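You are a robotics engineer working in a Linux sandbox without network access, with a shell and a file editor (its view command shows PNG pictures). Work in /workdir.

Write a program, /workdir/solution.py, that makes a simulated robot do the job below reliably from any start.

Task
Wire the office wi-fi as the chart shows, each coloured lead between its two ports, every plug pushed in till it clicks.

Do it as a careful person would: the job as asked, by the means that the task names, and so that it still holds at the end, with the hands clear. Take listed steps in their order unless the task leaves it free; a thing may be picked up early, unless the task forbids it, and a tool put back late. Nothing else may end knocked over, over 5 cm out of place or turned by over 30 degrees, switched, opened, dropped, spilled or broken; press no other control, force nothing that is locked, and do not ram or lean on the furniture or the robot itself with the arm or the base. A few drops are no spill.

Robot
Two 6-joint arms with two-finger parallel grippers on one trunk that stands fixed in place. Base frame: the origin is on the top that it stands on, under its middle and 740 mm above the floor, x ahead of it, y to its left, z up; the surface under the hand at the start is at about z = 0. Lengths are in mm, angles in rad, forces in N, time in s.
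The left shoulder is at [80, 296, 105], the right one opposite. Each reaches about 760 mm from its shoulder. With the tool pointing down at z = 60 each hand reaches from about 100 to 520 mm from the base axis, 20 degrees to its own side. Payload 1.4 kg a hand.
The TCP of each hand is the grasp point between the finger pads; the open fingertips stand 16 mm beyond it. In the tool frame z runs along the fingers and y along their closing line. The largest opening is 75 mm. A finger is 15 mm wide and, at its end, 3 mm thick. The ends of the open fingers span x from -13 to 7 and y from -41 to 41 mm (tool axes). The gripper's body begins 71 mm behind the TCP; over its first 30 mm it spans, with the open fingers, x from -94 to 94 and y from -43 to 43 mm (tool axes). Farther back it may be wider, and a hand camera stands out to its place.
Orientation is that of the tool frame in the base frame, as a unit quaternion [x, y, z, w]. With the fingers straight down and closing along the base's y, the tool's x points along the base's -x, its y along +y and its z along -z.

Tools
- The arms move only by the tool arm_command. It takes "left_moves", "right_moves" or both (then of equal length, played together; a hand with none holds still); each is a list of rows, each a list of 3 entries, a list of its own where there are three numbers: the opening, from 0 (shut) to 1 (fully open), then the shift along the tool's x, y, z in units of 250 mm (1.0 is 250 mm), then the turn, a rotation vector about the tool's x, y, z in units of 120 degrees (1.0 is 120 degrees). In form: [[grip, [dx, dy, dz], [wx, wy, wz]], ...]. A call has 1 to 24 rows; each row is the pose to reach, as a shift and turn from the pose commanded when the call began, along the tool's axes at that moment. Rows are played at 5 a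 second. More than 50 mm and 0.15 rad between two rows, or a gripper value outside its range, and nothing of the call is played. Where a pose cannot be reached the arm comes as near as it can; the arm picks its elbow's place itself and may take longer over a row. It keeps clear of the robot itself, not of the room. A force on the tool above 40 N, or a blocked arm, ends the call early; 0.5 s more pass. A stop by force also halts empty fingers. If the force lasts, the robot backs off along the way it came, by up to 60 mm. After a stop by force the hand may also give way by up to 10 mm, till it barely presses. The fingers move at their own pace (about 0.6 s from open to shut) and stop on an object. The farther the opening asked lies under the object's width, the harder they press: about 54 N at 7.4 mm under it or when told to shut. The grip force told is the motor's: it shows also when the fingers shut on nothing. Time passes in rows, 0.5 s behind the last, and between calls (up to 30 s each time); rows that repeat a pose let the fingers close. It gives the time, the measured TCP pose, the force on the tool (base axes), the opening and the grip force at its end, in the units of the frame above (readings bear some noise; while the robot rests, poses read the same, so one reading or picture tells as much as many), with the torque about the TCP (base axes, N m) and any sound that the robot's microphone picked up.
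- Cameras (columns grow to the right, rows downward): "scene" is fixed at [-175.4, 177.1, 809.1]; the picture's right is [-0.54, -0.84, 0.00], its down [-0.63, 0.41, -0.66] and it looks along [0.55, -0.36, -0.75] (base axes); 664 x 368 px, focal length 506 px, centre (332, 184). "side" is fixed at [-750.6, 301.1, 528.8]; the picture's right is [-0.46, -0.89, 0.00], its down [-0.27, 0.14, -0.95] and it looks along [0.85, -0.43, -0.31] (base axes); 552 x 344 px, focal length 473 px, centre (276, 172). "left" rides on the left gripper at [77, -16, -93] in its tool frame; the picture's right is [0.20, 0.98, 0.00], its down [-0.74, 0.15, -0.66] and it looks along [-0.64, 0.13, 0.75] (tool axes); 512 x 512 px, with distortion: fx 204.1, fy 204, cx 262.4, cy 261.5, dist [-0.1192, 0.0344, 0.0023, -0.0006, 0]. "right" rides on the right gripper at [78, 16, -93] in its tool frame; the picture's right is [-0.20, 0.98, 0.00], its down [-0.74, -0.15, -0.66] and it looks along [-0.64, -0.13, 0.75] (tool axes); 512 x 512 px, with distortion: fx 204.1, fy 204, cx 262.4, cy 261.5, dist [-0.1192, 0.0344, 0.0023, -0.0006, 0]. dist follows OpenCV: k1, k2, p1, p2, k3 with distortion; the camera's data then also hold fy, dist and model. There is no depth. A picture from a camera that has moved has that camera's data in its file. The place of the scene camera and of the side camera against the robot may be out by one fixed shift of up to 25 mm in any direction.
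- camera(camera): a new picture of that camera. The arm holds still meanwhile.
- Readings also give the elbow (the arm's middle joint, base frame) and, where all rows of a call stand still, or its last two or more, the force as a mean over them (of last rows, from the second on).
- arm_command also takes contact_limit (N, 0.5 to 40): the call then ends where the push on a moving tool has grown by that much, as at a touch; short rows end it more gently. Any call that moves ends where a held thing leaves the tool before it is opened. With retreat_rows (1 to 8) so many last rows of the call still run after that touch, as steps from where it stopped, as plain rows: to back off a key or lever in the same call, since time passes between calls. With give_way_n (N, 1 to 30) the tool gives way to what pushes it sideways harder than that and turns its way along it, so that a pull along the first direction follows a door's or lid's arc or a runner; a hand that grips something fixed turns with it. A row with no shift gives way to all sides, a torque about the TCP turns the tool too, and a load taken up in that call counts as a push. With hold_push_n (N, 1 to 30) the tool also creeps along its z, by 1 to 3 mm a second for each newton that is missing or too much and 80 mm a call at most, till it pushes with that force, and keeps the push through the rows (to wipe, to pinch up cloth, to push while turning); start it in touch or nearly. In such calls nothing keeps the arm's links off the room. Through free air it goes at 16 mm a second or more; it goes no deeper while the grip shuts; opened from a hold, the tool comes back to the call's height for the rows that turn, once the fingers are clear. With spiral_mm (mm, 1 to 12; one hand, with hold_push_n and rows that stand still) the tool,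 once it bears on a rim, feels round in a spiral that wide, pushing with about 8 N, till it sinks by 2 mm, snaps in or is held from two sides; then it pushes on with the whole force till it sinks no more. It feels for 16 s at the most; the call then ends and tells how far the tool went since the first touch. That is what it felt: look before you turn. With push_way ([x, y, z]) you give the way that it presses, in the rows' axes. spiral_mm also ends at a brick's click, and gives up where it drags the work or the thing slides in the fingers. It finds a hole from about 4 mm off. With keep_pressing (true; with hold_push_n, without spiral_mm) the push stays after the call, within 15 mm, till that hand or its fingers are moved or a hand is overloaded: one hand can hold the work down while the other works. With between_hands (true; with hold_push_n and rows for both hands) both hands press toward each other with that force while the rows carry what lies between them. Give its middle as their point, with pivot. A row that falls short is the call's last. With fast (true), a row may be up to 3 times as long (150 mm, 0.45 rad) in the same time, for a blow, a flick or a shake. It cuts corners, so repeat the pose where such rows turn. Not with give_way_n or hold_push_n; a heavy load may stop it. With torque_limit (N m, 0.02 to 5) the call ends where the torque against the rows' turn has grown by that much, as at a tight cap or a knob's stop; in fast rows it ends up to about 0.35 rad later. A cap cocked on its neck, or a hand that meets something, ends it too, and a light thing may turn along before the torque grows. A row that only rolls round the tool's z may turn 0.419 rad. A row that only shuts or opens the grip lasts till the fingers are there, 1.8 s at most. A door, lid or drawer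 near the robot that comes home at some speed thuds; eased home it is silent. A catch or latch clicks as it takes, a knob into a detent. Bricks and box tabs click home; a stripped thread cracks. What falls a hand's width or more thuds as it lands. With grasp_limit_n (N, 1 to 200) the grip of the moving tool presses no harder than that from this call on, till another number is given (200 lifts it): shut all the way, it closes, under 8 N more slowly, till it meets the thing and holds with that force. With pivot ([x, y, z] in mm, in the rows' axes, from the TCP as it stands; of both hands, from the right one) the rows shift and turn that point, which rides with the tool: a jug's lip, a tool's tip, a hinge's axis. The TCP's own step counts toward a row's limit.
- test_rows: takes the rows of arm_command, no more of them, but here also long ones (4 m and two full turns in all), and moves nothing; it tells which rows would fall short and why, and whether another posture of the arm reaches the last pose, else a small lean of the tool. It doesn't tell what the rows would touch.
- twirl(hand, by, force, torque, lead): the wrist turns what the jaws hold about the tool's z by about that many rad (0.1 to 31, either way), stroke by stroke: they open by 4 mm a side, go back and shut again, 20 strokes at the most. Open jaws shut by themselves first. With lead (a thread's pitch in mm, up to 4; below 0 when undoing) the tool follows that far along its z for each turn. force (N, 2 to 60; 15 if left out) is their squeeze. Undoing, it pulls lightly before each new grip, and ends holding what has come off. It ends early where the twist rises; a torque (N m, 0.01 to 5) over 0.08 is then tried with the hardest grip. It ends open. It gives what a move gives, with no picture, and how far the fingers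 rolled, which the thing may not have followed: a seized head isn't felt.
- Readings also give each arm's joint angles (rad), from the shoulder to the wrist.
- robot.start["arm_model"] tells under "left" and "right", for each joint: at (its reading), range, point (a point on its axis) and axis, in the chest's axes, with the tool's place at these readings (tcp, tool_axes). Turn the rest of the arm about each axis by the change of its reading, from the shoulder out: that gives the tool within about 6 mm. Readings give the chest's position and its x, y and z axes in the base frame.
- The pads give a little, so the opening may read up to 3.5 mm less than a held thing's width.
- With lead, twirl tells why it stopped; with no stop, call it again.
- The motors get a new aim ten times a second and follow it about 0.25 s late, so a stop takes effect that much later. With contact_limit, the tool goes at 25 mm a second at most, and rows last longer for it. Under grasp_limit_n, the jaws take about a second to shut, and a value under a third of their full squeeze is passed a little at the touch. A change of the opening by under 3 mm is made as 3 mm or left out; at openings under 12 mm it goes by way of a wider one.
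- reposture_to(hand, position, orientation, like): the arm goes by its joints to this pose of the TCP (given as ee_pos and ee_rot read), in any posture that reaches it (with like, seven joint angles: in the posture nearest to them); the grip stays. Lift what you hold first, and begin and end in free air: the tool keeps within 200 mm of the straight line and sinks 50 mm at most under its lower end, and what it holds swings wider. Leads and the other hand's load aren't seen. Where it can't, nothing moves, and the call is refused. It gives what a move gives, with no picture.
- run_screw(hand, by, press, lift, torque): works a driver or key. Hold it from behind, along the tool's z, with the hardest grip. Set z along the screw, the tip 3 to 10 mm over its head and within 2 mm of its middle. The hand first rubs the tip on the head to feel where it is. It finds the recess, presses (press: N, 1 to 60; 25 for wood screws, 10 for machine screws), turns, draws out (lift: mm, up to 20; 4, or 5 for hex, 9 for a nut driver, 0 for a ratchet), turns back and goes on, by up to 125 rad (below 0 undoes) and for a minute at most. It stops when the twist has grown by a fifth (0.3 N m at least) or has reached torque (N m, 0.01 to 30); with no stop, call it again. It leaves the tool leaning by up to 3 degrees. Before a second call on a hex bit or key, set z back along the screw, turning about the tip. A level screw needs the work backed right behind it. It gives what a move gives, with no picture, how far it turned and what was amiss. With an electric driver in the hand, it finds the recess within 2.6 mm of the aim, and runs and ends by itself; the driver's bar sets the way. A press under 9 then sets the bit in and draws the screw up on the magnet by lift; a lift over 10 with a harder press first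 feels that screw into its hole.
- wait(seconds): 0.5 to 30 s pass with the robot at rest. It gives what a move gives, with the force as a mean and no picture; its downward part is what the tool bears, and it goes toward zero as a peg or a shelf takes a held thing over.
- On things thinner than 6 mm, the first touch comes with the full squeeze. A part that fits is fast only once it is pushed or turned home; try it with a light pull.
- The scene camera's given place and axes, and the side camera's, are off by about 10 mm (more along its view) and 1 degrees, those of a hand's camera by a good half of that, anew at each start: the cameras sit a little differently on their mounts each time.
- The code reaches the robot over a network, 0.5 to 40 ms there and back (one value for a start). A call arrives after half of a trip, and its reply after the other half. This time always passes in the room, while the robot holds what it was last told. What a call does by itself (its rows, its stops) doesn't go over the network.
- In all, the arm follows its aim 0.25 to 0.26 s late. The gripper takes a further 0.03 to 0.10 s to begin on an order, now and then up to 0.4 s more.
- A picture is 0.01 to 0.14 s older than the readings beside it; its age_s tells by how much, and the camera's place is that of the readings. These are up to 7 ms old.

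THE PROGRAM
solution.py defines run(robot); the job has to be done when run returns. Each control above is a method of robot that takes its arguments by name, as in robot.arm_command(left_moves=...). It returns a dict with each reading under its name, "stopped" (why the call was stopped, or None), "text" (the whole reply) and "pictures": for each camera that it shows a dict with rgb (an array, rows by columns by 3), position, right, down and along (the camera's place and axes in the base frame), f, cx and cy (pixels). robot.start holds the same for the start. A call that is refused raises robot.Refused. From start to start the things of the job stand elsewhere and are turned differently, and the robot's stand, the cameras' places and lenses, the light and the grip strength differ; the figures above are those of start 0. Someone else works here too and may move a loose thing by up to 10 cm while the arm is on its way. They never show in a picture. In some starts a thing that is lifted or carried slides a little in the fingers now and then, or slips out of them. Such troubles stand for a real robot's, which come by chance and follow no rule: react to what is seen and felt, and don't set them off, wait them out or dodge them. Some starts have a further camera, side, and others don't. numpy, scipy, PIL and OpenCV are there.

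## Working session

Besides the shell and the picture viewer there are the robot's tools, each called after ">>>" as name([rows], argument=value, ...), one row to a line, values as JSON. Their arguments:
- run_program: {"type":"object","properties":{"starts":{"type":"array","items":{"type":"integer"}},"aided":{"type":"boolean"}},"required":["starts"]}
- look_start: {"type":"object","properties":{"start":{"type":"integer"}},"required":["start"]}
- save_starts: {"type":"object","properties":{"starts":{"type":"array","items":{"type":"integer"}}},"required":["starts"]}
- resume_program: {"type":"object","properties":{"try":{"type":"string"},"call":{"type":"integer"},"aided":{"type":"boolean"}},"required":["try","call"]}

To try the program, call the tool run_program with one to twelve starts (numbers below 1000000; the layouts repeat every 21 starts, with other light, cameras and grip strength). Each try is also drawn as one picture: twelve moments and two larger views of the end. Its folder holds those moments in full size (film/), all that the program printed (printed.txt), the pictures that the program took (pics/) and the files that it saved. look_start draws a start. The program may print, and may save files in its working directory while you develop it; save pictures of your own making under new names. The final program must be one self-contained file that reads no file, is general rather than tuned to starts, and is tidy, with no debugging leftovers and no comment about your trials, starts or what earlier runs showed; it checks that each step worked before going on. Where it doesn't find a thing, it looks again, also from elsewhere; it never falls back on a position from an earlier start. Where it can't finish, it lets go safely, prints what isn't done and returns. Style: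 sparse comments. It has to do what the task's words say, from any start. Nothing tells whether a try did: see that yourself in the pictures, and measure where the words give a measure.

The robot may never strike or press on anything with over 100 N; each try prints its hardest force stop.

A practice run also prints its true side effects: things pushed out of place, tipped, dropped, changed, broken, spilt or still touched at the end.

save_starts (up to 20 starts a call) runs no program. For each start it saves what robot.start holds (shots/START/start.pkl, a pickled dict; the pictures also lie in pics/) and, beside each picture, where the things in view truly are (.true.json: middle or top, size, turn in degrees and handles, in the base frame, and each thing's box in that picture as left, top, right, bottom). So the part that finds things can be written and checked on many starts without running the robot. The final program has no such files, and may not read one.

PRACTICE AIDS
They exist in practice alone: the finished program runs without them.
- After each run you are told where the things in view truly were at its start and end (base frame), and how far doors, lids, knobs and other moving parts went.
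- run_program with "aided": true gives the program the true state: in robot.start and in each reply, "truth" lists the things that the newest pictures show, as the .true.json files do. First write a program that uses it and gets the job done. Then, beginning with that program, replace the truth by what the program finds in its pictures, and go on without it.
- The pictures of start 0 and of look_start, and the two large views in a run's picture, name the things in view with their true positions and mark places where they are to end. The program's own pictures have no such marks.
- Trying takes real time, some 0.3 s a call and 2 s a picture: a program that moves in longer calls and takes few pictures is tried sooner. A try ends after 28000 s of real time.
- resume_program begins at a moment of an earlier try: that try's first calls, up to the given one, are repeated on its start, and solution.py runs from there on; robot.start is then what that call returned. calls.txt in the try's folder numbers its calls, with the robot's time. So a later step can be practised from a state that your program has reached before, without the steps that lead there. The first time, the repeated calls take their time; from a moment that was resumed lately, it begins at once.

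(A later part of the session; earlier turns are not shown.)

View /workdir/view/a.png

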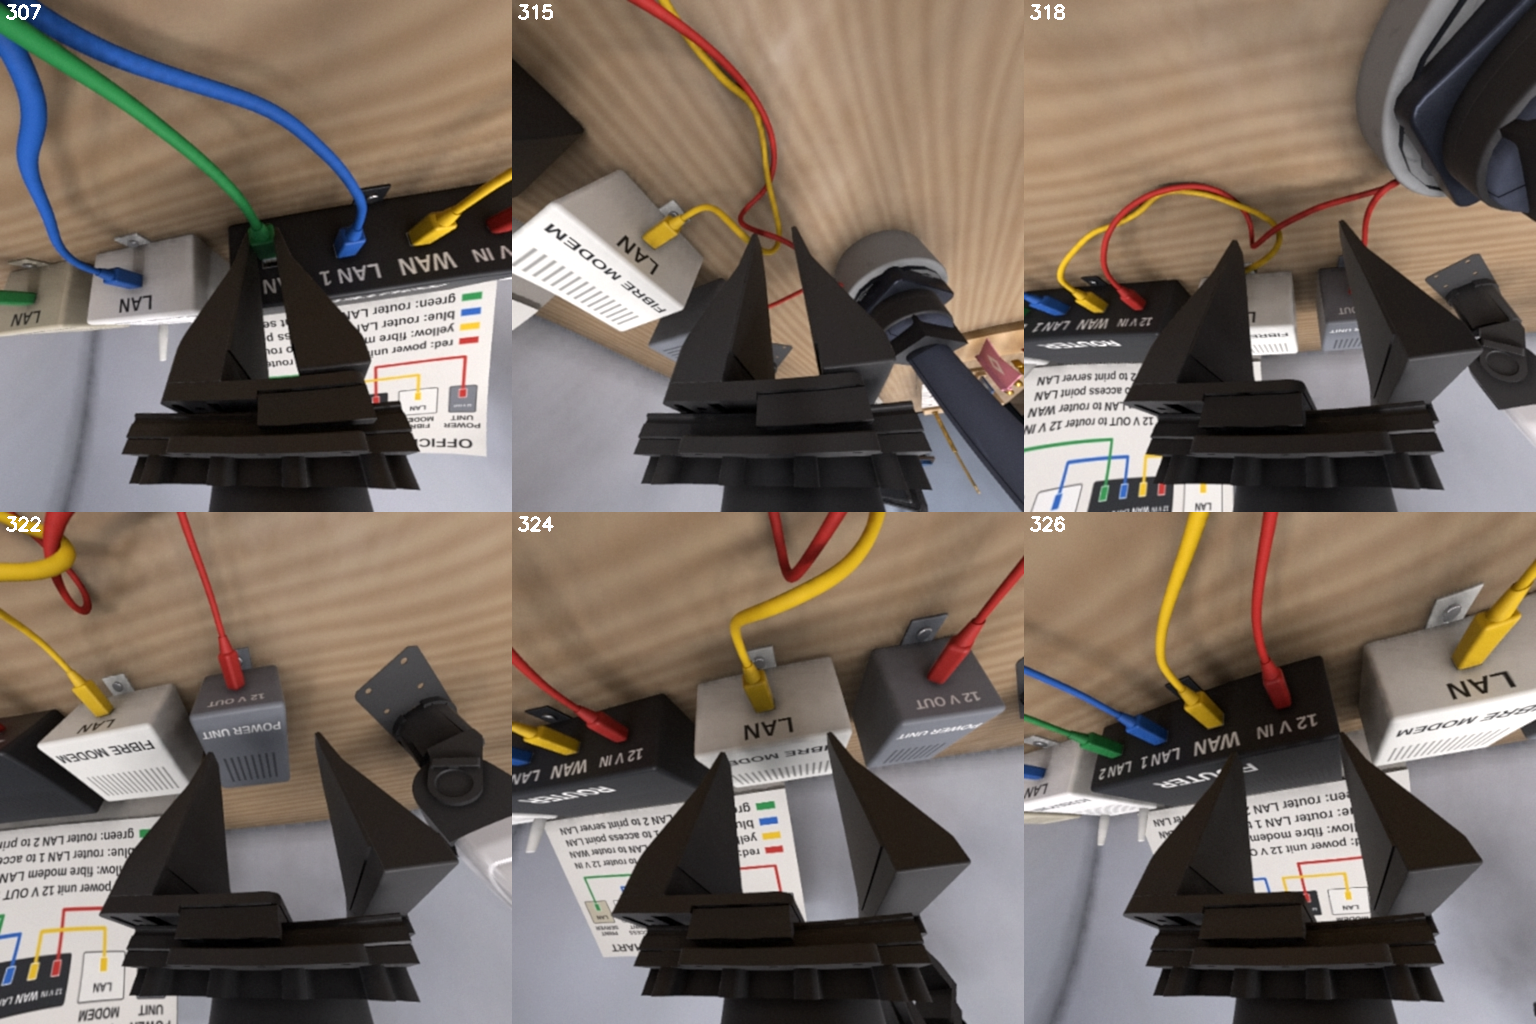

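```bash
cd /workdir; cat src/b_cam.py; cat src/f_arm.py | sed -n 95,321p; grep -n "POSTS\|def viewpoints" -A3 src/g_grip.py src/c_row.py src/d_calib.py | head -80
```

```text
# ---------------------------------------------------------------- camera and fingers

# Corners of a finger in the tool frame; y counts outward from its pad.
FINGER = np.array([[7.8, 24.6, -62.1], [6.0, 24.3, -51.0], [5.8, 7.5, -10.6], [5.6, 2.7, 16.5],
                   [5.5, 0, 16.5], [-6.9, 0, 16.7], [-37.4, 0, -23.3], [-80, 0, -62], [8, 0, -64]])
FINGER_EDGES = [(0, 1, 4), (1, 2, 14), (2, 3, 6), (3, 4, 1), (4, 5, 2), (5, 6, 16)]


def finger(side, width):
    return np.c_[FINGER[:, 0], side * (width / 2 + FINGER[:, 1]), FINGER[:, 2]]


class Lens:
    def __init__(self, picture):
        self.f = np.array([picture['f'], picture.get('fy', picture['f'])])
        self.c = np.array([picture['cx'], picture['cy']]) - 0.5
        self.dist = np.array(picture.get('dist', [0] * 5), float)
        self.h, self.w = picture['rgb'].shape[:2]
        K = np.array([[self.f[0], 0, self.c[0]], [0, self.f[1], self.c[1]], [0, 0, 1]])
        grid = np.stack(np.meshgrid(np.arange(self.w), np.arange(self.h)), -1).astype(float)
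        flat = cv2.undistortPointsIter(grid.reshape(-1, 1, 2), K, self.dist, None, None, (3, 30, 1e-6))
        self.rays = np.dstack([flat.reshape(self.h, self.w, 2), np.ones((self.h, self.w))])

    def project(self, P, C):
        c = (np.asarray(P, float) - C[:3, 3]) @ C[:3, :3]
        depth = np.maximum(c[..., 2], 0.2 * norm(c, axis=-1) + 1e-6)
        x, y = c[..., 0] / depth, c[..., 1] / depth
        k1, k2, p1, p2, k3 = self.dist
        r2 = x * x + y * y
        g = 1 + r2 * (k1 + r2 * (k2 + r2 * k3))
        return np.stack([x * g + 2 * p1 * x * y + p2 * (r2 + 2 * x * x),
                         y * g + p1 * (r2 + 2 * y * y) + 2 * p2 * x * y], -1) * self.f + self.c

    def inside(self, uv, border=0):
        return ((uv >= border) & (uv <= np.array([self.w, self.h]) - 1 - border)).all(-1)

    def outline(self, P, C):
        """The picture of a convex body, as a polygon."""
        c = (P - C[:3, 3]) @ C[:3, :3]
        order = cv2.convexHull((c[:, :2] / np.maximum(c[:, 2:], 1)).astype(np.float32), returnPoints=False)[:, 0]
        A, B = P[order], P[np.roll(order, -1)]
        u = np.linspace(0, 1, 5, endpoint=False)[None, :, None]
        return self.project((A[:, None] * (1 - u) + B[:, None] * u).reshape(-1, 3), C)

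    def fill(self, bodies, C):
        mask = np.zeros((self.h, self.w), np.uint8)
        for P in bodies:
            cv2.fillPoly(mask, [np.round(np.clip(self.outline(P, C), -2000, 2000) * 16).astype(np.int32)], 1, shift=4)
        return mask


def sample(image, uv):
    uv = uv.astype(np.float32)
    if not uv.size:
        return np.zeros(uv.shape[:-1])
    if uv.ndim == 2:
        return cv2.remap(image, uv[None, :, 0], uv[None, :, 1], cv2.INTER_LINEAR)[0]
    return cv2.remap(image, uv[..., 0], uv[..., 1], cv2.INTER_LINEAR)


def grow(mask, r):
    return cv2.dilate(mask.astype(np.uint8), cv2.getStructuringElement(cv2.MORPH_ELLIPSE, (2 * r + 1,) * 2))


def hand_mask(lens, mount, width):
    bodies = [finger(-1, width), finger(1, width), cuboid(-90, 10, 50 + width / 6, 12) - [0, 0, 75],
              cuboid(-80, -5, 36, 45) - [0, 0, 125]]
    return lens.fill(bodies, mount)


def find_edges(image, at, normals, reach):
    """Offsets along the normals of the steepest rise of the image, and the size of that rise."""
    steps = np.arange(-reach - 1, reach + 1.01, 0.25)
    X = at[:, None] + steps[None, :, None] * normals[:, None]
    profile = map_coordinates(image, [X[..., 1], X[..., 0]], order=1, mode='nearest')
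    rise = profile[:, 8:] - profile[:, :-8]
    k, i = np.clip(rise.argmax(1), 1, rise.shape[1] - 2), np.arange(len(at))
    a, b, c = rise[i, k - 1], rise[i, k], rise[i, k + 1]
    return steps[k + 4] + 0.25 * np.clip((a - c) / (2 * (a - 2 * b + c) - 1e-9), -1, 1), b


def jacobian(f, n, steps=(0.01, 0.01, 0.01, 1e-4, 1e-4, 1e-4)):
    f0 = f(np.zeros(n))
    return f0, np.stack([(f(np.eye(n)[i] * steps[i]) - f0) / steps[i] for i in range(n)], -1)


MOUNT_SPREAD = np.array([4.0, 4.0, 7.0, 0.008, 0.008, 0.008])


def fit_mount(lens, nominal, greys, width):
    """The camera's true place in the tool frame, from the fingers' outline; also its information matrix."""
    image = cv2.GaussianBlur(np.percentile(greys, 75, axis=0), (0, 0), 0.7)
    points, along = [], []
    for side in (-1, 1):
        Q = finger(side, width)
        for a, b, n in FINGER_EDGES[side < 0:]:
            points += [Q[a] + (Q[b] - Q[a]) * (k + 1) / (n + 1) for k in range(n)]
            along += [(Q[b] - Q[a]) * -side * 0.01] * n
    points, along = np.array(points), np.array(along)

    def outline(v):
        at = lens.project(points, nominal @ se3(v))
        d = lens.project(points + along, nominal @ se3(v)) - at
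        return at, np.c_[d[:, 1], -d[:, 0]] / norm(d, axis=1)[:, None]

    def contrast(v):
        at, normals = outline(v)
        return np.minimum(sample(soft, at + 2 * normals) - sample(soft, at - 2 * normals), 0.4).sum()

    soft = cv2.GaussianBlur(np.log(image + 15).astype(np.float32), (0, 0), 1.5)
    v = max((np.array([x, y, z, 0, 0, 0.0]) for x in range(-12, 13, 2) for y in range(-12, 13, 2)
             for z in range(-18, 19, 6)), key=contrast)
    for reach in (6, 4, 3, 2, 2, 2):
        at, normals = outline(v)
        offset, rise = find_edges(image, at, normals, reach)
        target = at + offset[:, None] * normals
        for _ in range(3):
            r, J = jacobian(lambda d: ((outline(v + d)[0] - target) * normals).sum(1), 6)
            w = (rise > 8) / ((0.15 * reach) ** 2 + r * r)
            H = J.T @ (J * w[:, None])
            v -= np.linalg.solve(H + np.diag(MOUNT_SPREAD ** -2), J.T @ (w * r) + v / MOUNT_SPREAD ** 2)
    return v, H / 2 + np.diag(MOUNT_SPREAD ** -2)


    def joint_line(self, a, b, step):
        marks = [self.chain.fk(a + (b - a) * u) for u in np.linspace(0, 1, 6)]
        steps = [log6(inv(A) @ B) for A, B in zip(marks, marks[1:])]
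        n = int(np.ceil(5 * max(max(norm(d[:3]) / step, norm(d[3:]) / 0.135) for d in steps) - 0.01))
        return [a + (b - a) * k / n for k in range(1, n + 1)]

    def aimed_joints(self):
        q = self.chain.ik(self.aim, self.q)
        return self.q if q is None else q

    def picture(self):
        return View(self.lens, self.robot.camera(camera='right')['pictures']['right'], self.q, self.slack, self.width)


# Where the arm looks for the row of boxes: x, y, z, yaw and lean in the base frame.
SURVEY = [(445, -346, 150, 45, 35), (325, -311, 160, 20, 15), (304, -191, 130, 70, 35), (212, -184, 160, 45, 10), (184, -71, 140, 40, 35)]


def survey(arm):
    """Looks along the desk until the row of boxes is found; the calibration, or None."""
    def go(v):
        T = tool_pose(v[:3], *v[3:])
        q = arm.chain.ik(T, arm.chain.seed(T))
        if q is not None:
            arm.play(arm.rows(map(arm.chain.fk, arm.joint_line(arm.aimed_joints(), q, 40)), 48))

    go((330, -300, 170, 10, 20))
    arm.regain()
    for change in ((0, 0, 0, 0, 0), (-25, -25, 0, 10, 5), (10, 10, 25, -12, 0)):
        views, mounts = [], []
        for v in SURVEY:
            go(np.add(v, change))
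            views.append(arm.picture())
            mounts.append(inv(arm.pose) @ views[-1].read)
        nominal = mounts[0] @ se3(np.mean([log6(inv(mounts[0]) @ M) for M in mounts], 0))
        calibration = Calibration(arm.chain, arm.lens, nominal)
        if calibration.acquire(views):
            return calibration
        go((270, -240, 190, 40, 15))
    return None


# ---------------------------------------------------------------- moving over the desk

# Balls (x, y, z, radius) round the gripper's body, the wrist and the camera, in the tool frame.
HAND_BALLS = np.array([(x, y, -86, 17) for x in (-78, -42, -6) for y in (-28, 0, 28)]
                      + [(-44, 0, -125, 40), (-44, 0, -170, 40), (25, 10, -112, 18), (55, 14, -112, 18), (77, 16, -93, 19)], float)
FINGER_POINTS = np.array([(x, y, 16.5 - up) for up in np.arange(0, 79, 6.0) for thick in [min(3.2 + 0.323 * up, 25)]
                          for x, y in [(x, thick) for x in np.linspace(-7 - 0.93 * up, 6 + up / 40, 2 + int(up / 7))]
                          + [(-7 - 0.93 * up, y) for y in np.arange(0, thick, 7)]])
# Upright cylinders (x, y, radius, top) in the base frame: the mast's foot and the arm's own.
POSTS = np.array([(0, 0, 50, 42), (0, 0, 40, 70), (0, 0, 27, 100), (-10, 0, 24, 140), (-30, 0, 28, 200), (60, -300, 64, 160)], float)
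ANTENNAS, CHART_STAND = (140, 40, 0, 260, 100, 165), (-330, 110, 0, 330, 400, 340)
JOINT_GIVE = 1 / np.array([80, 80, 80, 10, 10, 10])
CENTRED = np.zeros(6)
HOVER, LEAVING = shift(0, 0, 32), shift(-8, 0, 30)


class Hand:
    """Moves the hand in the desk frame, clear of what stands there."""

    def __init__(self, arm, calibration):
        self.arm, self.chain, self.calibration = arm, arm.chain, calibration
        self.blocks = [(x - half, 0, 0, x + half, depth, BOX_HEIGHT) for x, half, depth in BOXES] + [ANTENNAS, CHART_STAND]
        self.load, self.residue = np.zeros((0, 3)), np.zeros(3)

    @property
    def pose(self):
        return shift(*self.residue) @ self.calibration.correction(self.arm.q, self.arm.slack) @ self.arm.pose

    @property
    def base(self):
        return se3(self.calibration.theta) @ self.calibration.base

    def azimuth(self, p):
        d = np.asarray(p)[..., :2] - apply(self.base, self.chain.points[0])[:2]
        return np.degrees(np.arctan2(d[..., 1], d[..., 0]))

    def place(self, q):
        return shift(*self.residue) @ self.calibration.correction(q, CENTRED) @ self.chain.fk(q)

    def solve(self, T, margin=0.05):
        """The joint angles that bring the tool to T, or None."""
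        q = self.chain.seed(inv(self.base) @ T)
        for allowance in (0.15, 0.0):
            q = self.chain.ik(self.chain.fk(q) @ inv(self.place(q)) @ T, q)
            if q is None or self.chain.margin(q) < margin - allowance:
                return None
        return q

    def needed(self, T):
        q = self.solve(T, -0.02)
        if q is None:
            raise Setback('a pose is out of reach')
        return q

    def eased(self, T):
        """T, leaning further if the arm would be stretched too far."""
        return next((E for E in (T @ heading((0, 0, 0), 0, -lean) for lean in (0, 3, 6, 9)) if self.solve(E, 0.04) is not None), T)

    def post_clearance(self, T):
        P = apply(inv(self.base) @ T, HAND_BALLS[:, :3])[:, None]
        out = np.stack([norm(P[..., :2] - POSTS[:, :2], axis=2) - POSTS[:, 2], P[..., 2] - POSTS[:, 3]])
        own = norm(apply(inv(self.base), T[:3, 3])[:2] - POSTS[-1, :2]) - 2 * POSTS[-1, 2]
        return min(own, (norm(np.maximum(out, 0), axis=0) + np.minimum(out.max(0), 0) - HAND_BALLS[:, 3:]).min())

    def clearance(self, T, opening):
        fingers = np.vstack([FINGER_POINTS * [1, side, 1] + [0, side * opening / 2, 0] for side in (-1, 1)] + [self.load])
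        P = apply(T, np.vstack([HAND_BALLS[:, :3], fingers]))
        radius, blocks = np.r_[HAND_BALLS[:, 3], np.zeros(len(fingers))], np.array(self.blocks, float)
        out = np.maximum(blocks[:, :3] - P[:, None], P[:, None] - blocks[:, 3:])
        gaps = (norm(np.maximum(out, 0), axis=2) + np.minimum(out.max(2), 0)).min(1) - radius
        return min(gaps.min(), (P[:, 2] - radius)[radius > 0].min(), self.post_clearance(T))

    def fits(self, T, opening, room, margin=0.05):
        return self.clearance(T, opening) >= room and self.solve(T, margin) is not None

    def raised(self, q, height):
        T = self.place(q)
        if T[2, 3] > height - 2:
            return q
        up = self.solve(shift(0, 0, height - T[2, 3]) @ T, min(0.02, self.chain.margin(q) - 0.01))
        if up is not None:
            return up
        M, points, axes = self.chain.links(q)
        return q + np.eye(6)[1] * (height - T[2, 3]) / np.cross(axes[1], M[:3, 3] - points[1])[2]

    def routes(self, start, goal, floor, step):
        middle = (self.place(start)[:3, 3] + self.place(goal)[:3, 3]) / 2
        for height in floor + np.array([0, 25, 55, 95]):
            a, b = self.raised(start, height), self.raised(goal, height)
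            via = self.solve(tool_pose((np.clip(middle[0], -170, 170), -100, height + 5), 80, 25))
            for knots in [[a, b]] + [[a, via, b]] * (via is not None):
                across = [q for u, v in zip(knots, knots[1:]) for q in self.arm.joint_line(u, v, step)]
                if all(self.place(q)[2, 3] > floor - 12 for q in across):
                    yield self.arm.joint_line(start, a, 20) + across + self.arm.joint_line(b, goal, 20)

    def permitted(self, path, ends, opening):
        """Whether the robot's guard of its own body lets a path pass; a setback if it bars the poses at its end."""
        if min(self.post_clearance(self.place(q)) for q in path + ends) > 45:
            return True
        joints = path[::1 + len(path) // 18] + ends
        short = self.arm.short_rows([self.chain.fk(q) for q in joints], opening)
        if short and short[-1] > len(joints) - len(ends):
            raise Setback("the hand would meet the robot's body")
        return not short

    def way(self, poses, opening, floor):
        """A free path in the joints to the first of these poses, at least `floor` high; the others must be permitted too."""
        start, ends = self.arm.aimed_joints(), list(map(self.needed, poses))
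        width = min(opening, self.arm.width)

        def room(q):
            return self.clearance(self.place(q), width)

        if room(ends[0]) < 0:
            raise Setback('no room for the hand')
        wanted, tried = min(12, room(start), room(ends[0])) - 2, []
        for path in self.routes(start, ends[0], floor, 25 if self.arm.opening == 0 else 40):
            spare = min(map(room, path), default=wanted) - wanted
            if spare > -6 and self.permitted(path, ends, opening):
                tried.append((spare, path or ends[:1]))
                if spare >= 0:
                    break
        if not tried:
            raise Setback('no free way')
        return max(tried, key=first)[1]

    def gets_to(self, T, opening):
        """Whether there is a way to the place over T, and down to it with some play."""
        try:
            self.way([HOVER @ T] + [shift(x, y, -2) @ T for x, y in product((-3, 3), repeat=2)], opening, 55)
            return True
        except Setback as setback:  #D
            note('  barred', numbers_of(T), setback)  #D
            return False  #D
        except Setback:
            return False

    def travel(self, T, opening=None, floor=70):
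        """Goes to T; the fingers close at the start or open at the end."""
        arm = self.arm
        path = arm.rows(map(self.chain.fk, self.way([T], opening or arm.width, floor)), 48)
        note('  travel', numbers_of(T))  #D
        self.residue = np.zeros(3)
        opens = opening is not None and opening > arm.width + 2
        if not (arm.play(path + path[-1:], opening, len(path) - 1) if opens else arm.play(path, opening)):
            raise Setback('the arm was stopped on its way')
        if norm(arm.pose[:3, 3] - arm.aim[:3, 3]) > 5.5:
            note('  OFF', log6(inv(self.arm.aim) @ self.arm.pose))  #D
            arm.regain()
            arm.play(arm.rows(path[-1:]))

    def move(self, *poses, step=12.0, opening=None):
        """Goes through the poses in straight lines."""
        if not self.arm.play(self.arm.rows([self.chain.fk(self.needed(T)) for T in poses], step), opening):
            raise Setback('the arm was stopped')

    def reach(self, T, *before):
        """Goes to T and makes up for what the joints' friction holds back; how far off it stays."""
        self.move(*before, T, step=8)
        extra = np.zeros(3)
        for _ in range(2):
            miss = self.pose[:3, 3] - T[:3, 3]
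            if not 1.3 < norm(miss) < 7:
                break
            extra = np.clip(extra - miss, -4, 4)
            self.move(shift(*extra) @ T)
        return norm(self.pose[:3, 3] - T[:3, 3])

    def grip(self, opening, squeeze=FULL_SQUEEZE):
        self.arm.play([self.arm.aim] * 2, opening, grasp_limit_n=squeeze)

    def pushing(self, T, point, force):
        """The command that keeps the tool at T while it pushes with this force at that point."""
        q = self.needed(T)
        M, points, axes = self.chain.links(q)
        back = M @ inv(T)
        torque = np.cross(axes, apply(back, point) - points) @ (back[:3, :3] @ force) / 1000
        theta = self.calibration.theta
        return self.chain.fk(q + torque * (JOINT_GIVE + theta[SAG]) + theta[SLACK] * np.tanh(torque / 0.2))

    def look(self, bodies):
        view = self.arm.picture()
        self.calibration.add(view, bodies)
        self.residue = self.residue + 0.8 * (view.tool[:3, 3] - self.pose[:3, 3])
        return view
src/g_grip.py:144:def viewpoints(hand, spot, earlier=None):
src/g_grip.py-145-    """Poses from which the camera looks down on a spot, best first; if there is an earlier view, from another side."""
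src/g_grip.py-146-    azimuth, options = hand.azimuth(spot), []
src/g_grip.py-147-    for yaw, lean, z in product(azimuth + np.arange(-90, 91, 15), (0, 10, 20, 32, 42), (75, 95, 120)):
```

```bash
cd /workdir; cat src/z_dev.py src/x_resume.py src/x_set.py tools/build.sh tools/lib.py tools/rl.py tools/vw.py; sed -n 1,45p src/c_row.py; cat src/g_grip.py | sed -n 1,163p
```

```text
import pickle, time, os
np.set_printoptions(suppress=True, precision=2, linewidth=250)
LOG, KEPT, NOTES = [], [], open('notes.txt', 'w')
def note(*a):
    print(f'[{len(LOG)}]', *a, file=NOTES, flush=True)
def keep(view, job):
    d = {k: v for k, v in vars(view).items() if k not in ('lens', 'grey', 'maps', 'hand', 'hidden', 'rgb')}
    d['png'] = cv2.imencode('.png', view.rgb.astype(np.uint8))[1]; d['call'] = len(LOG)
    if job:
        d['hidden'] = np.packbits(view.hidden); d['held'] = job.held and (job.held.colour, job.held.G); d['mount'] = job.hand.calibration.mount; d['seated'] = dict(job.seated)
        d['base'] = job.hand.base; d['truth'] = LOG[-1][2].get('truth')
        note('    view', len(KEPT), 'marks', len(view.points), 'tool', numbers_of(view.tool), 'res', job.hand.residue)
    KEPT.append(d)
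def save(job):
    cal = job.hand.calibration
    pickle.dump((LOG, cal.__dict__ | {'views': None, 'chain': cal.chain.__dict__, 'lens': None, 'decals': None}, KEPT, None), open('log.pkl', 'wb'))
    note('cpu', time.process_time())
class Spy:
    def __init__(s, robot):
        s.robot, s.start, s.Refused = robot, robot.start, robot.Refused
    def __getattr__(s, name):
        def call(**kw):
            r = getattr(s.robot, name)(**kw)
            if name == 'test_rows':
                note('        test', len(kw['right_moves']), r['text'][:130])
                return r
            LOG.append((name, kw, {k: r[k] for k in r if k != 'pictures'}))
            if name != 'camera':
                extra = [l[:150] for l in r['text'].split('\n') if l and not l.startswith(('left_', 'right_', 'chest', 'clock', 'right joints', 'left joints', 'stops so far'))]
                note('       ', name[:3], len(kw.get('right_moves', [])), 't', r.get('clock'), 'w', r.get('right_width'), *extra)
            return r
        return call
def guarded(job):
    try:
        job.work()
        job.attempt(job.park)
    except Exception:
        import traceback
        note('CRASH', traceback.format_exc())
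        raise
    finally:
        save(job)
def guarded(job):
    try:
        for port in PORTS:
            colour = next(c for c in CHART if port in CHART[c])
            if port not in MISSING:
                job.seats[port] = seat(port, 45 if port == 'power unit 12 V OUT' else 0)
                job.set_seated(port, colour)
        job.arm.popped = POPPED
        job.make_sure()
        job.work()
        job.attempt(job.park)
    except Exception:
        import traceback
        note('CRASH', traceback.format_exc())
        raise
    finally:
        save(job)
def guarded(job):
    try:
        for port in PORTS:
            colour = next(c for c in CHART if port in CHART[c])
            job.seats[port] = seat(port, 45 if port == 'power unit 12 V OUT' else 0)
            job.set_seated(port, colour, port in ('power unit 12 V OUT', 'router 12 V IN', 'print server LAN'))
        job.make_sure()
        job.attempt(job.draw_off, 'red', job.hand.base[:2, 3])
        job.attempt(job.park)
    finally:
        save(job)
#!/bin/bash
# usage: build.sh [extra files...]  -> solution.py from src/[a-v]_*.py + extras
cd /workdir/src; cat [a-v]_*.py "$@" > ../solution.py; python -m py_compile ../solution.py && echo built $(wc -l < ../solution.py)
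import sys,pickle,time,os
sys.path.insert(0,'/workdir/tools')
from mont import mont
for n in sorted(os.listdir('/workdir/src')):
    if n[1]=='_' and n[0]<'w' and n.endswith('.py'): exec(compile(open('/workdir/src/'+n).read(),n,'exec'))
np.set_printoptions(suppress=True,precision=2,linewidth=200)
U=np.array([1,1,1,57.3,57.3,57.3])
def rpose(r): return frame(Rotation.from_quat(r['right_ee_rot']).as_matrix(),r['right_ee_pos'])
def note(*a):
    if os.environ.get('V'): print(*a)
VERBOSE=False
def overlay(v,colour,pose,half=40,k=4,img=None,C=None,more=()):
    lens=v.lens; C=v.C if C is None else C
    S=SHAPES[colour]; c=lens.project(pose[:3,3],C); o=np.round(c).astype(int)-half
    im=(np.clip(v.rgb/200,0,1)**.7*255).astype(np.uint8) if img is None else np.dstack([np.uint8(img*255)]*3)
    im=np.pad(im,((200,200),(200,200),(0,0)))[max(o[1]+200,0):,max(o[0]+200,0):][:2*half,:2*half]
    im=cv2.resize(im,None,fx=k,fy=k,interpolation=cv2.INTER_CUBIC)[...,::-1].copy()
    for pose,col in [(pose,(255,0,255))][:more is not None]+[(m,(255,255,0)) for m in more or ()]:
        for P in (S.body,S.boot,S.nose): cv2.polylines(im,[np.int32(((lens.outline(apply(pose,P),C)-o+.5)*k-.5)*16)],True,col,1,cv2.LINE_AA,4)
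    return im
def bright(v): return (np.clip(v.rgb/200,0,1)**.7*255).astype(np.uint8)[...,::-1].copy()
class Views:
    def __init__(s,vs,lens,cal): s.vs,s.lens,s.cal=vs,lens,cal
    def __len__(s): return len(s.vs)
    def __getitem__(s,i):
        d=s.vs[i]; v=View.__new__(View); v.__dict__=dict(d); v.lens=s.lens; v.maps={}
        v.rgb=(cv2.imdecode(d['png'],1) if 'png' in d else d['rgb']).astype(np.float32); v.grey=v.rgb.mean(2)
        v.mount=d.get('mount',s.cal.mount); v.hand=hand_mask(s.lens,v.mount,v.width)
        v.hidden=np.unpackbits(d['hidden']).reshape(512,512) if 'hidden' in d else v.hand
        return v
def loadrun(run):
    import json,glob
    run=glob.glob(f'/workdir/runs/{run}')[0]
    LOG,cd,vs,extra=pickle.load(open(f'{run}/log.pkl','rb'))
    j=json.load(open(sorted(glob.glob(f'{run}/pics/*_right.json'))[0])); j['rgb']=np.zeros((512,512,3)); lens=Lens(j)
    cal=Calibration.__new__(Calibration); cal.__dict__=cd; ch=Chain.__new__(Chain); ch.__dict__=cd['chain']; cal.chain=ch; cal.lens=lens; cal.decals=make_decals()
    return LOG,cal,Views(vs,lens,cal)
def fakehand(cal):
    arm=Arm.__new__(Arm); arm.chain=cal.chain; arm.q=cal.chain.zero; arm.slack=np.zeros(6); arm.pose=arm.aim=cal.chain.fk(arm.q); arm.width=arm.opening=60
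    return Hand(arm,cal)
def euler(T): return Rotation.from_matrix(T[:3,:3]).as_euler('ZYX',degrees=True)
def true_plug(v,colour,P):
    """nearest true plug: desk centre, yaw, tilt, raw"""
    best=None
    for t in v.truth or []:
        if t['name']==colour+' plug':
            c=apply(v.base,t['centre']); d=norm(c[:2]-P[:2,3])
            if best is None or d<best[0]: best=(d,c,t)
    return best
from lib import *
import re,glob
num=lambda s:[float(v) for v in re.findall(r'-?\d+\.?\d*(?:e-?\d+)?',s)]
def lays(run):
    L=open(f'/workdir/runs/{run}/notes.txt').read().split('\n'); out=[]; vs=[]; cur=None; col=None; cnt={}
    for l in L:
        if ' view ' in l: vs.append(int(l.split('view')[1].split()[0]))
        if 'STEP' in l: col=l.split()[-1]; cur=dict(col=col,opts=[],failed=False)
        elif 'option' in l:
            v=num(l.split('option')[1])[:4]; cur['opts'].append(v); cur['views']=vs[-2:]; cur['port']=next(p for p in PORTS if p in l)
            if out and out[-1]['col']==col and len(out[-1]['next'])<2 and out[-1].get('nv',vs[-1])==vs[-1]: out[-1]['next'].append(v); out[-1]['nv']=vs[-1]
        elif 'refit' in l and cur: v=num(l.split('refit')[1]); cur['P']=heading((*v[:2],LYING_Z),v[3])
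        elif 'gripped' in l and cur: cur['G']=pose_of(num(l.split('gripped')[1])[:6])
        elif 'SETBACK' in l and cur: cur['failed']=True
        elif 'SEATED' in l: cnt[col]=0
        elif '  spot [' in l and cur and 'P' in cur and 'G' in cur:
            cur['spot']=num(l.split('spot')[1]); cur['next']=[]; cur['lays']=cnt.get(col,0); cnt[col]=cur['lays']+1; out.append(cur); cur=None
    return out
def replay(hand,V,d):
    P,col=d['P'],d['col']; job=Job.__new__(Job); job.hand=hand; job.random=np.random.default_rng(0)
    job.seated=V.vs[d['views'][-1]]['seated']; job.lays={col:d['lays']}; job.failures={col:[]}
    job.spots={col:[np.array(o[:2]) for o in d['opts'] if norm(o[:2]-P[:2,3])>12]}
    S=Surround([V[i] for i in d['views']],col,P); pick=Pick(col,d['port'],P,None,S); pick.G=d['G']
    got=[]
    class Done(Exception): pass
    def travel(*a,**k): raise Done
    hand.travel=travel; hand.gets_to=lambda *a:True
    import lib; lib.note=lambda *a:got.append(a)
    try: job.lay_down(pick,30)
    except (Done,Setback): pass
    g=[a for a in got if a[0]=='  spot']
    return S,(np.r_[g[0][1],g[0][3],g[0][5],g[0][7],g[0][9]] if g else None)
if __name__=='__main__':
    ims=[]
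    for arg in sys.argv[1:]:
        run,ks=arg.split(':'); LOG,cal,V=loadrun(run); hand=fakehand(cal); D=lays(run)
        for k,d in enumerate(D):
            if d['col'][0] not in ks or d['failed']: continue
            S,new=replay(hand,V,d); P=d['P']
            print(run,d['col'],P[:2,3].round(),round(yaw_of(P)),'turn',round(numbers_of(d['G'])[3]),'old',np.round(d['spot'],1),'new',new if new is None else new.round(1))
            im=cv2.cvtColor(np.uint8(255-np.nan_to_num(S.map,nan=.25)*200),cv2.COLOR_GRAY2BGR)
            px=lambda p:tuple(np.int32((np.array(p[:2])-S.corner)/S.RES))
            def arrow(p,yaw,c): cv2.arrowedLine(im,px(apply(heading((*p,0),yaw),(-25,0,0))),px(apply(heading((*p,0),yaw),(26,0,0))),c,2)
            arrow(P[:2,3],yaw_of(P),(0,160,0)); arrow(d['spot'][:2],d['spot'][2],(255,120,0))
            if new is not None: arrow(new[:2],new[2],(0,0,255)); arrow(new[:2],new[4],(200,0,255))
            cv2.line(im,px((-500,0)),px((500,0)),(0,0,0),1)
            ims.append(cv2.resize(im[::-1],(300,300),interpolation=cv2.INTER_AREA))
    while len(ims)%5: ims.append(ims[0]*0)
    cv2.imwrite('/workdir/view/a.png',np.vstack([np.hstack(ims[k:k+5]) for k in range(0,len(ims),5)]))
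from lib import *
# vw.py RUN i,j,k [crop]
LOG,cal,V=loadrun(sys.argv[1]); ids=[int(a) for a in sys.argv[2].split(',')]
ims=[]
for i in ids:
    im=bright(V[i])
    if len(sys.argv)>3:
        y0,y1,x0,x1,k=map(float,sys.argv[3].split(',')); im=cv2.resize(im[int(y0):int(y1),int(x0):int(x1)],None,fx=k,fy=k,interpolation=cv2.INTER_CUBIC)
    cv2.putText(im,str(i),(5,18),0,0.6,(255,255,255),2); ims.append(im)
n=min(len(ids),max(1,1560//ims[0].shape[1]))
while len(ims)%n: ims.append(ims[0]*0)
cv2.imwrite('/workdir/view/a.png',np.vstack([np.hstack(ims[k:k+n]) for k in range(0,len(ims),n)]))
# ---------------------------------------------------------------- the row of boxes

PORT_Z = 38.0
# name: (x, label, height of its letters, light letters, round)
PORTS = {
    'power unit 12 V OUT': (-320, '12 V OUT', 7.1, True, True),
    'fibre modem LAN': (-200, 'LAN', 11.7, False, False),
    'router 12 V IN': (-81, '12 V IN', 8.95, True, True),
    'router WAN': (-27, 'WAN', 11.7, True, False),
    'router LAN 1': (27, 'LAN 1', 10.4, True, False),
    'router LAN 2': (81, 'LAN 2', 10.3, True, False),
    'access point LAN': (200, 'LAN', 11.7, False, False),
    'print server LAN': (330, 'LAN', 11.7, False, False),
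}
CHART = {
    'yellow': ('fibre modem LAN', 'router WAN'),
    'red': ('power unit 12 V OUT', 'router 12 V IN'),
    'blue': ('access point LAN', 'router LAN 1'),
    'green': ('print server LAN', 'router LAN 2'),
}
# middle, half width, depth
BOXES = [(-320, 35, 85), (-200, 55, 85), (0, 115, 105), (200, 55, 85), (330, 45, 75)]
BOX_HEIGHT = 72.0


def arc(x, y, rx, ry, a0, a1):
    return [(x + rx * np.cos(a), y + ry * np.sin(a)) for a in np.radians(np.linspace(a0, a1, 14))]


# Bold capitals 688 high: advance, and strokes as (thickness, path).
GLYPHS = {
    ' ': (278, []),
    'L': (611, [(144, [(139, -99), (139, 787)]), (111, [(139, 55), (530, 55)])]),
    'A': (722, [(138, [(60, -99), (361, 740), (662, -99)]), (108, [(200, 230), (520, 230)])]),
    'N': (722, [(128, [(131, -99), (131, 787)]), (128, [(591, -99), (591, 787)]), (140, [(150, 688), (570, 0)])]),
    'W': (944, [(140, [(50, 787), (265, 0), (473, 688), (680, 0), (895, 787)])]),
    'V': (667, [(140, [(45, 787), (334, 0), (622, 787)])]),
    'I': (278, [(144, [(139, -99), (139, 787)])]),
    'O': (778, [(132, arc(389, 344, 280, 290, 0, 360))]),
    'U': (722, [(136, [(132, 787)] + arc(359, 260, 227, 205, 180, 360) + [(586, 787)])]),
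    'T': (611, [(144, [(305, -99), (305, 640)]), (111, [(60, 633), (550, 633)])]),
    'E': (667, [(144, [(139, -99), (139, 787)])] + [(111, [(139, y), (560, y)]) for y in (55, 347, 633)]),
    'R': (722, [(144, [(139, -99), (139, 787)]), (150, [(400, 290), (670, -99)]),
                (120, [(139, 630)] + arc(400, 473, 185, 157, 90, -90) + [(139, 316)])]),
    '1': (556, [(138, [(302, 50), (302, 787)]), (102, [(110, 51), (480, 51)]), (100, [(110, 575), (260, 660)])]),


# ---------------------------------------------------------------- choosing grips and places

TIP_HEIGHT = 1.7
PORT_LEANS, LEAST_LEAN, MOST_LEAN = (33, 38, 29, 41), 21, 47
# A laid plug lines up with so much of its cord, but for a share of the twist that it was given.
LEG, KEPT_TWIST = 160.0, 0.35


def seat(port, tilt=0.0):
    """The pose of a plug that is home in this port."""
    return heading((PORTS[port][0], -HALF_BODY, PORT_Z), 90, 0, tilt)


class Grip:
    """A way to take a lying plug, `station` along it or its cord; with a direct one it goes straight to its port."""

    def __init__(self, station=-2, lean=0, turn=0, tilt=0, opening=24, aside=0, direct=False, place=None):
        self.station, self.lean, self.turn, self.tilt, self.opening, self.aside, self.direct = station, lean, turn, tilt, opening, aside, direct
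        self.on_cord = place is not None
        self.place = place if self.on_cord else shift(station, 0, 0)
        self.bearing = station, lean, turn, tilt

    @property
    def pose(self):
        """The tool in the plug's frame, with its lowest fingertip just over the desk."""
        G, depth = pose_of((0, 0, 0, self.turn, self.lean, self.tilt)), 2.6 if self.on_cord else LYING_Z - TIP_HEIGHT
        tips = apply(G, np.vstack([finger(side, self.opening)[4:6] for side in (-1, 1)]))
        return self.place @ shift(-tips[:, 0].mean(), self.aside - tips[:, 1].mean(), -tips[:, 2].min() - depth) @ G

    def at(self, P):
        T = P @ self.pose
        tips = apply(T, np.vstack([finger(side, self.opening)[4:6] for side in (-1, 1)]))
        return shift(0, 0, max((not self.on_cord) * (TIP_HEIGHT - 0.5) - tips[:, 2].min(), 0)) @ T

    def rolled(self, tilt):
        return Grip(self.station, self.lean, self.turn, tilt, 22 + abs(self.turn) / 2.2, 0, self.direct)

    def held(self, P, T):
        """The tool in the frame of a plug that lay at P, once the pads have turned it square and drawn it to their middle."""
        A = P @ self.place
        y = T[:3, 1] * np.sign(T[:3, 1] @ A[:3, 1])
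        z = np.cross(A[:3, 0], y) / norm(np.cross(A[:3, 0], y))
        point = np.r_[A[:2, 3], max(A[2, 3], (not self.on_cord) * (LYING_Z + 4.5 * abs(y[2])))]
        return self.place @ inv(frame(np.c_[np.cross(y, z), y, z], point + y * (y @ (T[:3, 3] - point)))) @ T

    def footprint(self):
        """Points of the desk, in the plug's frame, that the fingers come down on or sweep over."""
        x, y = np.meshgrid(np.arange(-9, 9.1, 1.5), np.arange(-self.opening / 2 - 4, self.opening / 2 + 4.1, 1.0))
        points = apply(heading((0, self.aside, 0), self.turn), np.c_[x.ravel(), y.ravel(), 0 * x.ravel()])
        return apply(self.place, points[np.abs(points[:, 1]) > (5.5 if self.on_cord else 3)])


def plan_seat(hand, port, G):
    """The room left to the hand, and the plug's seat; a round plug is rolled to keep the hand off the mast."""
    options = []
    for tilt in (0, 15, 25, 35, 45) if PORTS[port][4] else (0,):
        S = seat(port, tilt)
        poses = [S @ G, S @ shift(-32, 0, 0) @ G, hand.eased(S @ LEAVING @ G)]
        joints = [hand.solve(T, 0.03) for T in poses]
        if all(q is not None for q in joints):
            options.append((min(10, 40 * (joints[0][2] - 0.6), *map(hand.post_clearance, poses)), S))
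    return max(options, key=first, default=(-np.inf, None))


def port_leans(hand, port):
    """The leans of a grip with which the hand gets to this port."""
    rooms = [plan_seat(hand, port, Grip(lean=lean).pose)[0] for lean in PORT_LEANS]
    return [lean for lean, room in zip(PORT_LEANS, rooms) if room >= max(rooms) - 3][:3]


def grip_options(leans, cord):
    """Grips with their cost: the square one on the body first, then those that only serve to lay the plug elsewhere."""
    jaws = [(28, 0, 0.0), (22, 0, 0.04), (22, 2, 0.08), (22, -2, 0.08), (18.5, 0, 0.12)]
    options = [(cost + abs(turn) / 80 + 0.02 * k + abs(tilt) / 40, Grip(-2, lean, turn, tilt, opening + abs(turn) / 2.2, aside, True))
               for k, lean in enumerate(leans) for turn in range(-24, 25, 8) for tilt in (0, -10, 10) for opening, aside, cost in jaws]
    stations = [(0, 0.4, jaws, None), (19, 0.55, jaws, None), (-20, 0.6, jaws + [(15, 0, 0.15)], None)]
    stations += [(station, 0.62 - station / 400, [(22, 0, 0.0), (14, 0, 0.06)], place) for station, place in cord.items()]
    for station, effort, openings, place in stations:
        for turn, lean in ((180, -15), (180, 0), (180, 20), (0, 0), (0, -15), (0, 20), (0, 35)):
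            options += [(effort + cost + abs(lean) / 800 + abs(tilt) / 60, Grip(station, lean, turn, tilt, opening, aside, place=place))
                        for tilt in (0, -10, 10, -20, 20) for opening, aside, cost in openings
                        if opening * abs(tilt) < (400 if place is None else 150)]
    return options


def choose_grip(hand, surround, P, options, penalty):
    """The cheapest grip that is in reach, with its cost; what lies where the fingers go adds to that."""
    P, steep, crowding, costs, reachable = lying(P), abs(P[2, 0]) > 0.2, {}, [], {}
    for cost, grip in options:
        key = grip.station, grip.turn % 180, grip.opening, grip.aside
        if key not in crowding:
            crowding[key] = surround.crowding(apply(P, grip.footprint()))
        costs.append((cost + crowding[key] + 0.7 * (steep and grip.direct) + penalty(grip), grip))
    for cost, grip in sorted(costs, key=first):
        T = P @ grip.pose
        if reachable.get(grip.bearing, True) and min(hand.clearance(T, grip.opening), hand.clearance(HOVER @ T, grip.opening)) > 3:
            reachable[grip.bearing] = hand.solve(T) is not None and hand.solve(HOVER @ T, 0.03) is not None and hand.gets_to(T, grip.opening)
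            if reachable[grip.bearing]:
                return cost, grip
    return np.inf, None


def choose_spot(hand, surround, P, wound, G, lean, extra):
    """A free place to lay a held plug so that a direct grip reaches it once its cord has sprung back.

    Unless `wound` is None, it is the heading from which the plug has to be turned to its port without a loop.
    """
    x, y, taken = surround.x, surround.y, np.nan_to_num(surround.map, nan=0.1)
    local = apply(inv(lying(P)), np.dstack([x, y, 0 * x]))
    taken[(local[..., 0] > -90) & (local[..., 0] < 30) & (np.abs(local[..., 1]) < 10)] = 0
    taken[(y > -32) | (y < -300) | (np.abs(x - 30) > 330)] = 1
    taken = cv2.GaussianBlur(taken, (0, 0), 9 / surround.RES)

    def covered(middles, yaws):
        ahead = np.c_[np.cos(np.radians(yaws)), np.sin(np.radians(yaws))]
        return sum(w * surround.at(taken, middles + ahead * d) for d, w in ((26, 0.7), (12, 1), (0, 1.5), (-15, 1), (-32, 0.6), (-48, 0.4))), ahead

    dx, dy, twist = (a.ravel() for a in np.meshgrid(np.arange(-150, 151, 15), np.arange(-150, 151, 15), np.arange(-75, 76, 15)))
    spots = P[:2, 3] + np.c_[dx, dy]
    leg = spots - apply(lying(P), (-LEG, 0, 0))[:2]
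    along, stretch, azimuth = np.degrees(np.arctan2(leg[:, 1], leg[:, 0])), norm(leg, axis=1) - LEG, hand.azimuth(spots)
    laid, rests = along + twist, along + KEPT_TWIST * twist
    crowding, ahead = covered(spots, laid)
    ends = spots + 0.4 * np.c_[ahead[:, 1], -ahead[:, 0]] * (laid - rests)[:, None]
    turn, before = numbers_of(G)[3], hand.azimuth(P[:2, 3])
    wrist = wrap(laid + turn - azimuth)
    swing = wrap(rests - azimuth) if wound is None else wound - before + wrist - wrap(yaw_of(P) + turn - before) - (laid - rests)
    costs = (crowding + 2 * covered(ends, rests)[0] + np.hypot(dx, dy) / 400 + np.maximum(-stretch, 0) / 80
             + np.abs(twist) / 400 + np.maximum(np.abs(swing) - 85, 0) / 30 + extra(spots))
    costs[np.abs(wrist) > 150] = np.inf
    direct = Grip(lean=lean).pose
    for k in np.argsort(costs)[:600]:
        Q = heading((*spots[k], LYING_Z), laid[k])
        later = heading((*ends[k], LYING_Z), azimuth[k] + np.clip(swing[k], -90, 90)) @ direct
        if (np.isfinite(costs[k]) and hand.fits(Q @ G, 26, 8) and hand.fits(HOVER @ Q @ G, 26, 8, 0.03)
                and hand.fits(later, 28, 8) and hand.fits(HOVER @ later, 28, 8) and hand.gets_to(Q @ G, 26)):
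            note('  spot', spots[k], 'yaw', round(laid[k]), 'swing', round(swing[k]), 'rests', round(rests[k]), 'cost', round(costs[k], 2))  #D
            return Q
    return None


def viewpoints(hand, spot, earlier=None):
    """Poses from which the camera looks down on a spot, best first; if there is an earlier view, from another side."""
    azimuth, options = hand.azimuth(spot), []
    for yaw, lean, z in product(azimuth + np.arange(-90, 91, 15), (0, 10, 20, 32, 42), (75, 95, 120)):
        T = tool_pose((0, 0, z), yaw, lean)
        eye, axes = apply(T, hand.calibration.mount[:3, 3]), heading((0, 0, 0), yaw)[:3, :3]
        for ahead, aside in product((lean + 8, lean + 22), (-15, 15)):
            ray = axes @ [np.tan(np.radians(ahead)), np.tan(np.radians(aside)), -1]
            place = np.r_[spot - eye[2] * ray[:2], eye[2]]
            cost = eye[2] * norm(ray) / 110 + abs(ahead - 20) / 80 + abs(wrap(yaw - 90)) / 200 + abs(wrap(yaw - azimuth)) / 250
            cost += 0.5 * (lean > 40)
            cost += np.clip(place[1] + 15, 0, 40) / 20
            if earlier is None:
                cost += (lean + 22 - ahead) / 40
            else:
                other = np.r_[spot, 0] - earlier.C[:3, 3]
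                parallax = ray / norm(ray) - other / norm(other)
                cost += 2 * max(0.45 - abs(parallax[0]), 0) + 3 * max(0.45 - norm(parallax), 0) + norm(place - earlier.C[:3, 3]) / 600
            options.append((cost, shift(*(place - eye)) @ T))
    return (T for _, T in sorted(options, key=first) if hand.fits(T, VIEWING_OPENING, 12, 0.075))
```

```bash
cd /workdir; for f in runs/03[3-9]_*/notes.txt; do echo $(echo $f | cut -d/ -f2) $(grep -h "  foot\|against red" $f | sed 's/^\[[0-9]*\]//' | tr -s ' ' | tr '\n' ' '); done | cut -c1-220; grep -n "def values" -B22 -A12 src/d_calib.py
```

```text
033_start153
034_start132
035_start174 foot [-368.71 -173.33] [-356.71 -163.33] against red 2 [0 0 0 0 0 0] [0 0 0 0 0 0] foot [-368.9 -173.44] [-356.9 -163.44] against red 2 [0 0 0 0 0 0] [0 0 0 0 0 0] foot [-368.61 -173.96] [-356.61 -163.96] ag
036_start153 foot [-368.22 -174.2 ] [-356.22 -164.2 ] against red 2 [0 0 0 0 0 0] [0 0 0 0 0 0]
037_start132 foot [-367.98 -173.2 ] [-355.98 -165.2 ] against red 2 [0 0 0 0 0 0] [0 0 0 0 0 0]
038_start133 foot [-345.16 -154.78] [-357.16 -162.78] against red 2 [0 0 0 0 0 0] [0 0 0 0 0 0]
038_start134 foot [-355.11 -160. ] [-357.11 -166. ] against red 2 [0 0 0 0 0 0] [0 0 0 0 0 0]
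038_start135 foot [-357.95 -166.26] [-355.95 -164.26] against red 2 [0 0 0 0 0 0] [0 0 0 0 0 0]
038_start186 foot [-349.36 -161.59] [-357.36 -163.59] against red 2 [0 0 0 0 0 0] [0 0 0 0 0 0]
038_start189 foot [-352.67 -161.68] [-356.67 -163.68] against red 2 [0 0 0 0 0 0] [0 0 0 0 0 0]
038_start195 foot [-368.23 -172.29] [-356.23 -164.29] against red 2 [0 0 0 0 0 0] [0 0 0 0 0 0]
038_start201 foot [-348.34 -205.73] [-356.34 -213.73] against red 2 [0 0 0 0 0 0] [0 0 0 0 0 0]
038_start206 foot [-358.75 -166.85] [-356.75 -164.85] against red 2 [0 0 0 0 0 0] [0 0 0 0 0 0] foot [-359.67 -167.14] [-355.67 -163.14] against red 2 [0 0 0 0 0 0] [0 0 0 0 0 0] foot [-358.73 -167.41] [-356.73 -163.41] 
038_start216 foot [-367.93 -171.71] [-355.93 -163.71] against red 2 [0 0 0 0 0 0] [0 0 0 0 0 0]
038_start237 foot [-367.74 -172.09] [-355.74 -164.09] against red 2 [0 0 0 0 0 0] [0 0 0 0 0 0]
039_start136 foot [-366.25 -175.96] [-356.25 -163.96] against red 2 [0 0 0 0 0 0] [0 0 0 0 0 0]
039_start137 foot [-351.2 -162.72] [-357.2 -164.72] against red 2 [0 0 0 0 0 0] [0 0 0 0 0 0]
039_start139 foot [-353.45 -165.3 ] [-357.45 -163.3 ] against red 2 [0 0 0 0 0 0] [0 0 0 0 0 0]
039_start140 foot [-341.88 -155.11] [-357.88 -163.11] against red 2 [0 0 0 0 0 0] [0 0 0 0 0 0]
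039_start141 foot [-352.11 -158.97] [-356.11 -162.97] against red 2 [0 0 0 0 0 0] [0 0 0 0 0 0]
039_start142 foot [-352.64 -166.75] [-356.64 -164.75] against red 2 [0 0 0 0 0 0] [0 0 0 0 0 0]
039_start145 foot [-350.47 -209.73] [-356.47 -213.73] against red 2 [0 0 0 0 0 0] [0 0 0 0 0 0]
039_start146 foot [-342.1 -156.8] [-358.1 -164.8] against red 2 [0 0 0 0 0 0] [0 0 0 0 0 0]
039_start227 foot [-358.68 -166.31] [-356.68 -164.31] against red 2 [0 0 0 0 0 0] [0 0 0 0 0 0]
039_start248 foot [-358.78 -166.05] [-356.78 -164.05] against red 2 [0 0 0 0 0 0] [0 0 0 0 0 0]
039_start269 foot [-359.33 -166.37] [-357.33 -164.37] against red 2 [0 0 0 0 0 0] [0 0 0 0 0 0]
1-# ---------------------------------------------------------------- where the hand truly is
2-
3-PLAY = np.array([2.9, 0.7, 0.5, 0.6, 1.8, 1.2]) * 1e-3
4-OFFSET, SLACK, SAG, LENGTH, MOUNT = np.s_[6:12], np.s_[12:18], np.s_[18:24], np.s_[24:39], np.s_[39:45]
5-PICTURE_SPREAD = np.array([0.2, 0.2, 0.2, 0.001, 0.001, 0.001])
6-PIXEL_NOISE = 0.15
7-
8-
9-class View:
10-    """A picture of the hand camera, with the arm's state when it was taken."""
11-
12-    def __init__(self, lens, picture, q, slack, width):
13-        self.lens, self.rgb = lens, np.asarray(picture['rgb']).astype(np.float32)
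14-        self.grey = self.rgb.mean(2)
15-        axes = np.array([picture['right'], picture['down'], picture['along']], float).T
16-        self.read = frame(Rotation.from_matrix(axes).as_matrix(), picture['position'])
17-        self.q, self.slack, self.width = q, slack.copy(), width
18-        self.points, self.pixels = np.zeros((0, 3)), np.zeros((0, 2))
19-        self.C = self.tool = self.hand = self.hidden = None
20-        self.maps = {}
21-
22:    def values(self, image, points, covered=None):
23-        """The image at these points of the desk frame; nan where they can't be seen."""
24-        uv = self.lens.project(points, self.C)
25-        blind = self.hidden if covered is None else self.hidden | covered
26-        return np.where(self.lens.inside(uv, 2) & (sample(blind, uv) == 0), sample(image, uv), np.nan)
27-
28-    def forget(self):
29-        self.rgb = self.grey = self.hand = self.hidden = self.maps = None
30-
31-
32-class Calibration:
33-    """The errors of the arm's readings (base, joint offsets, play, sag, links, camera), fitted to the boxes' labels."""
34-
```

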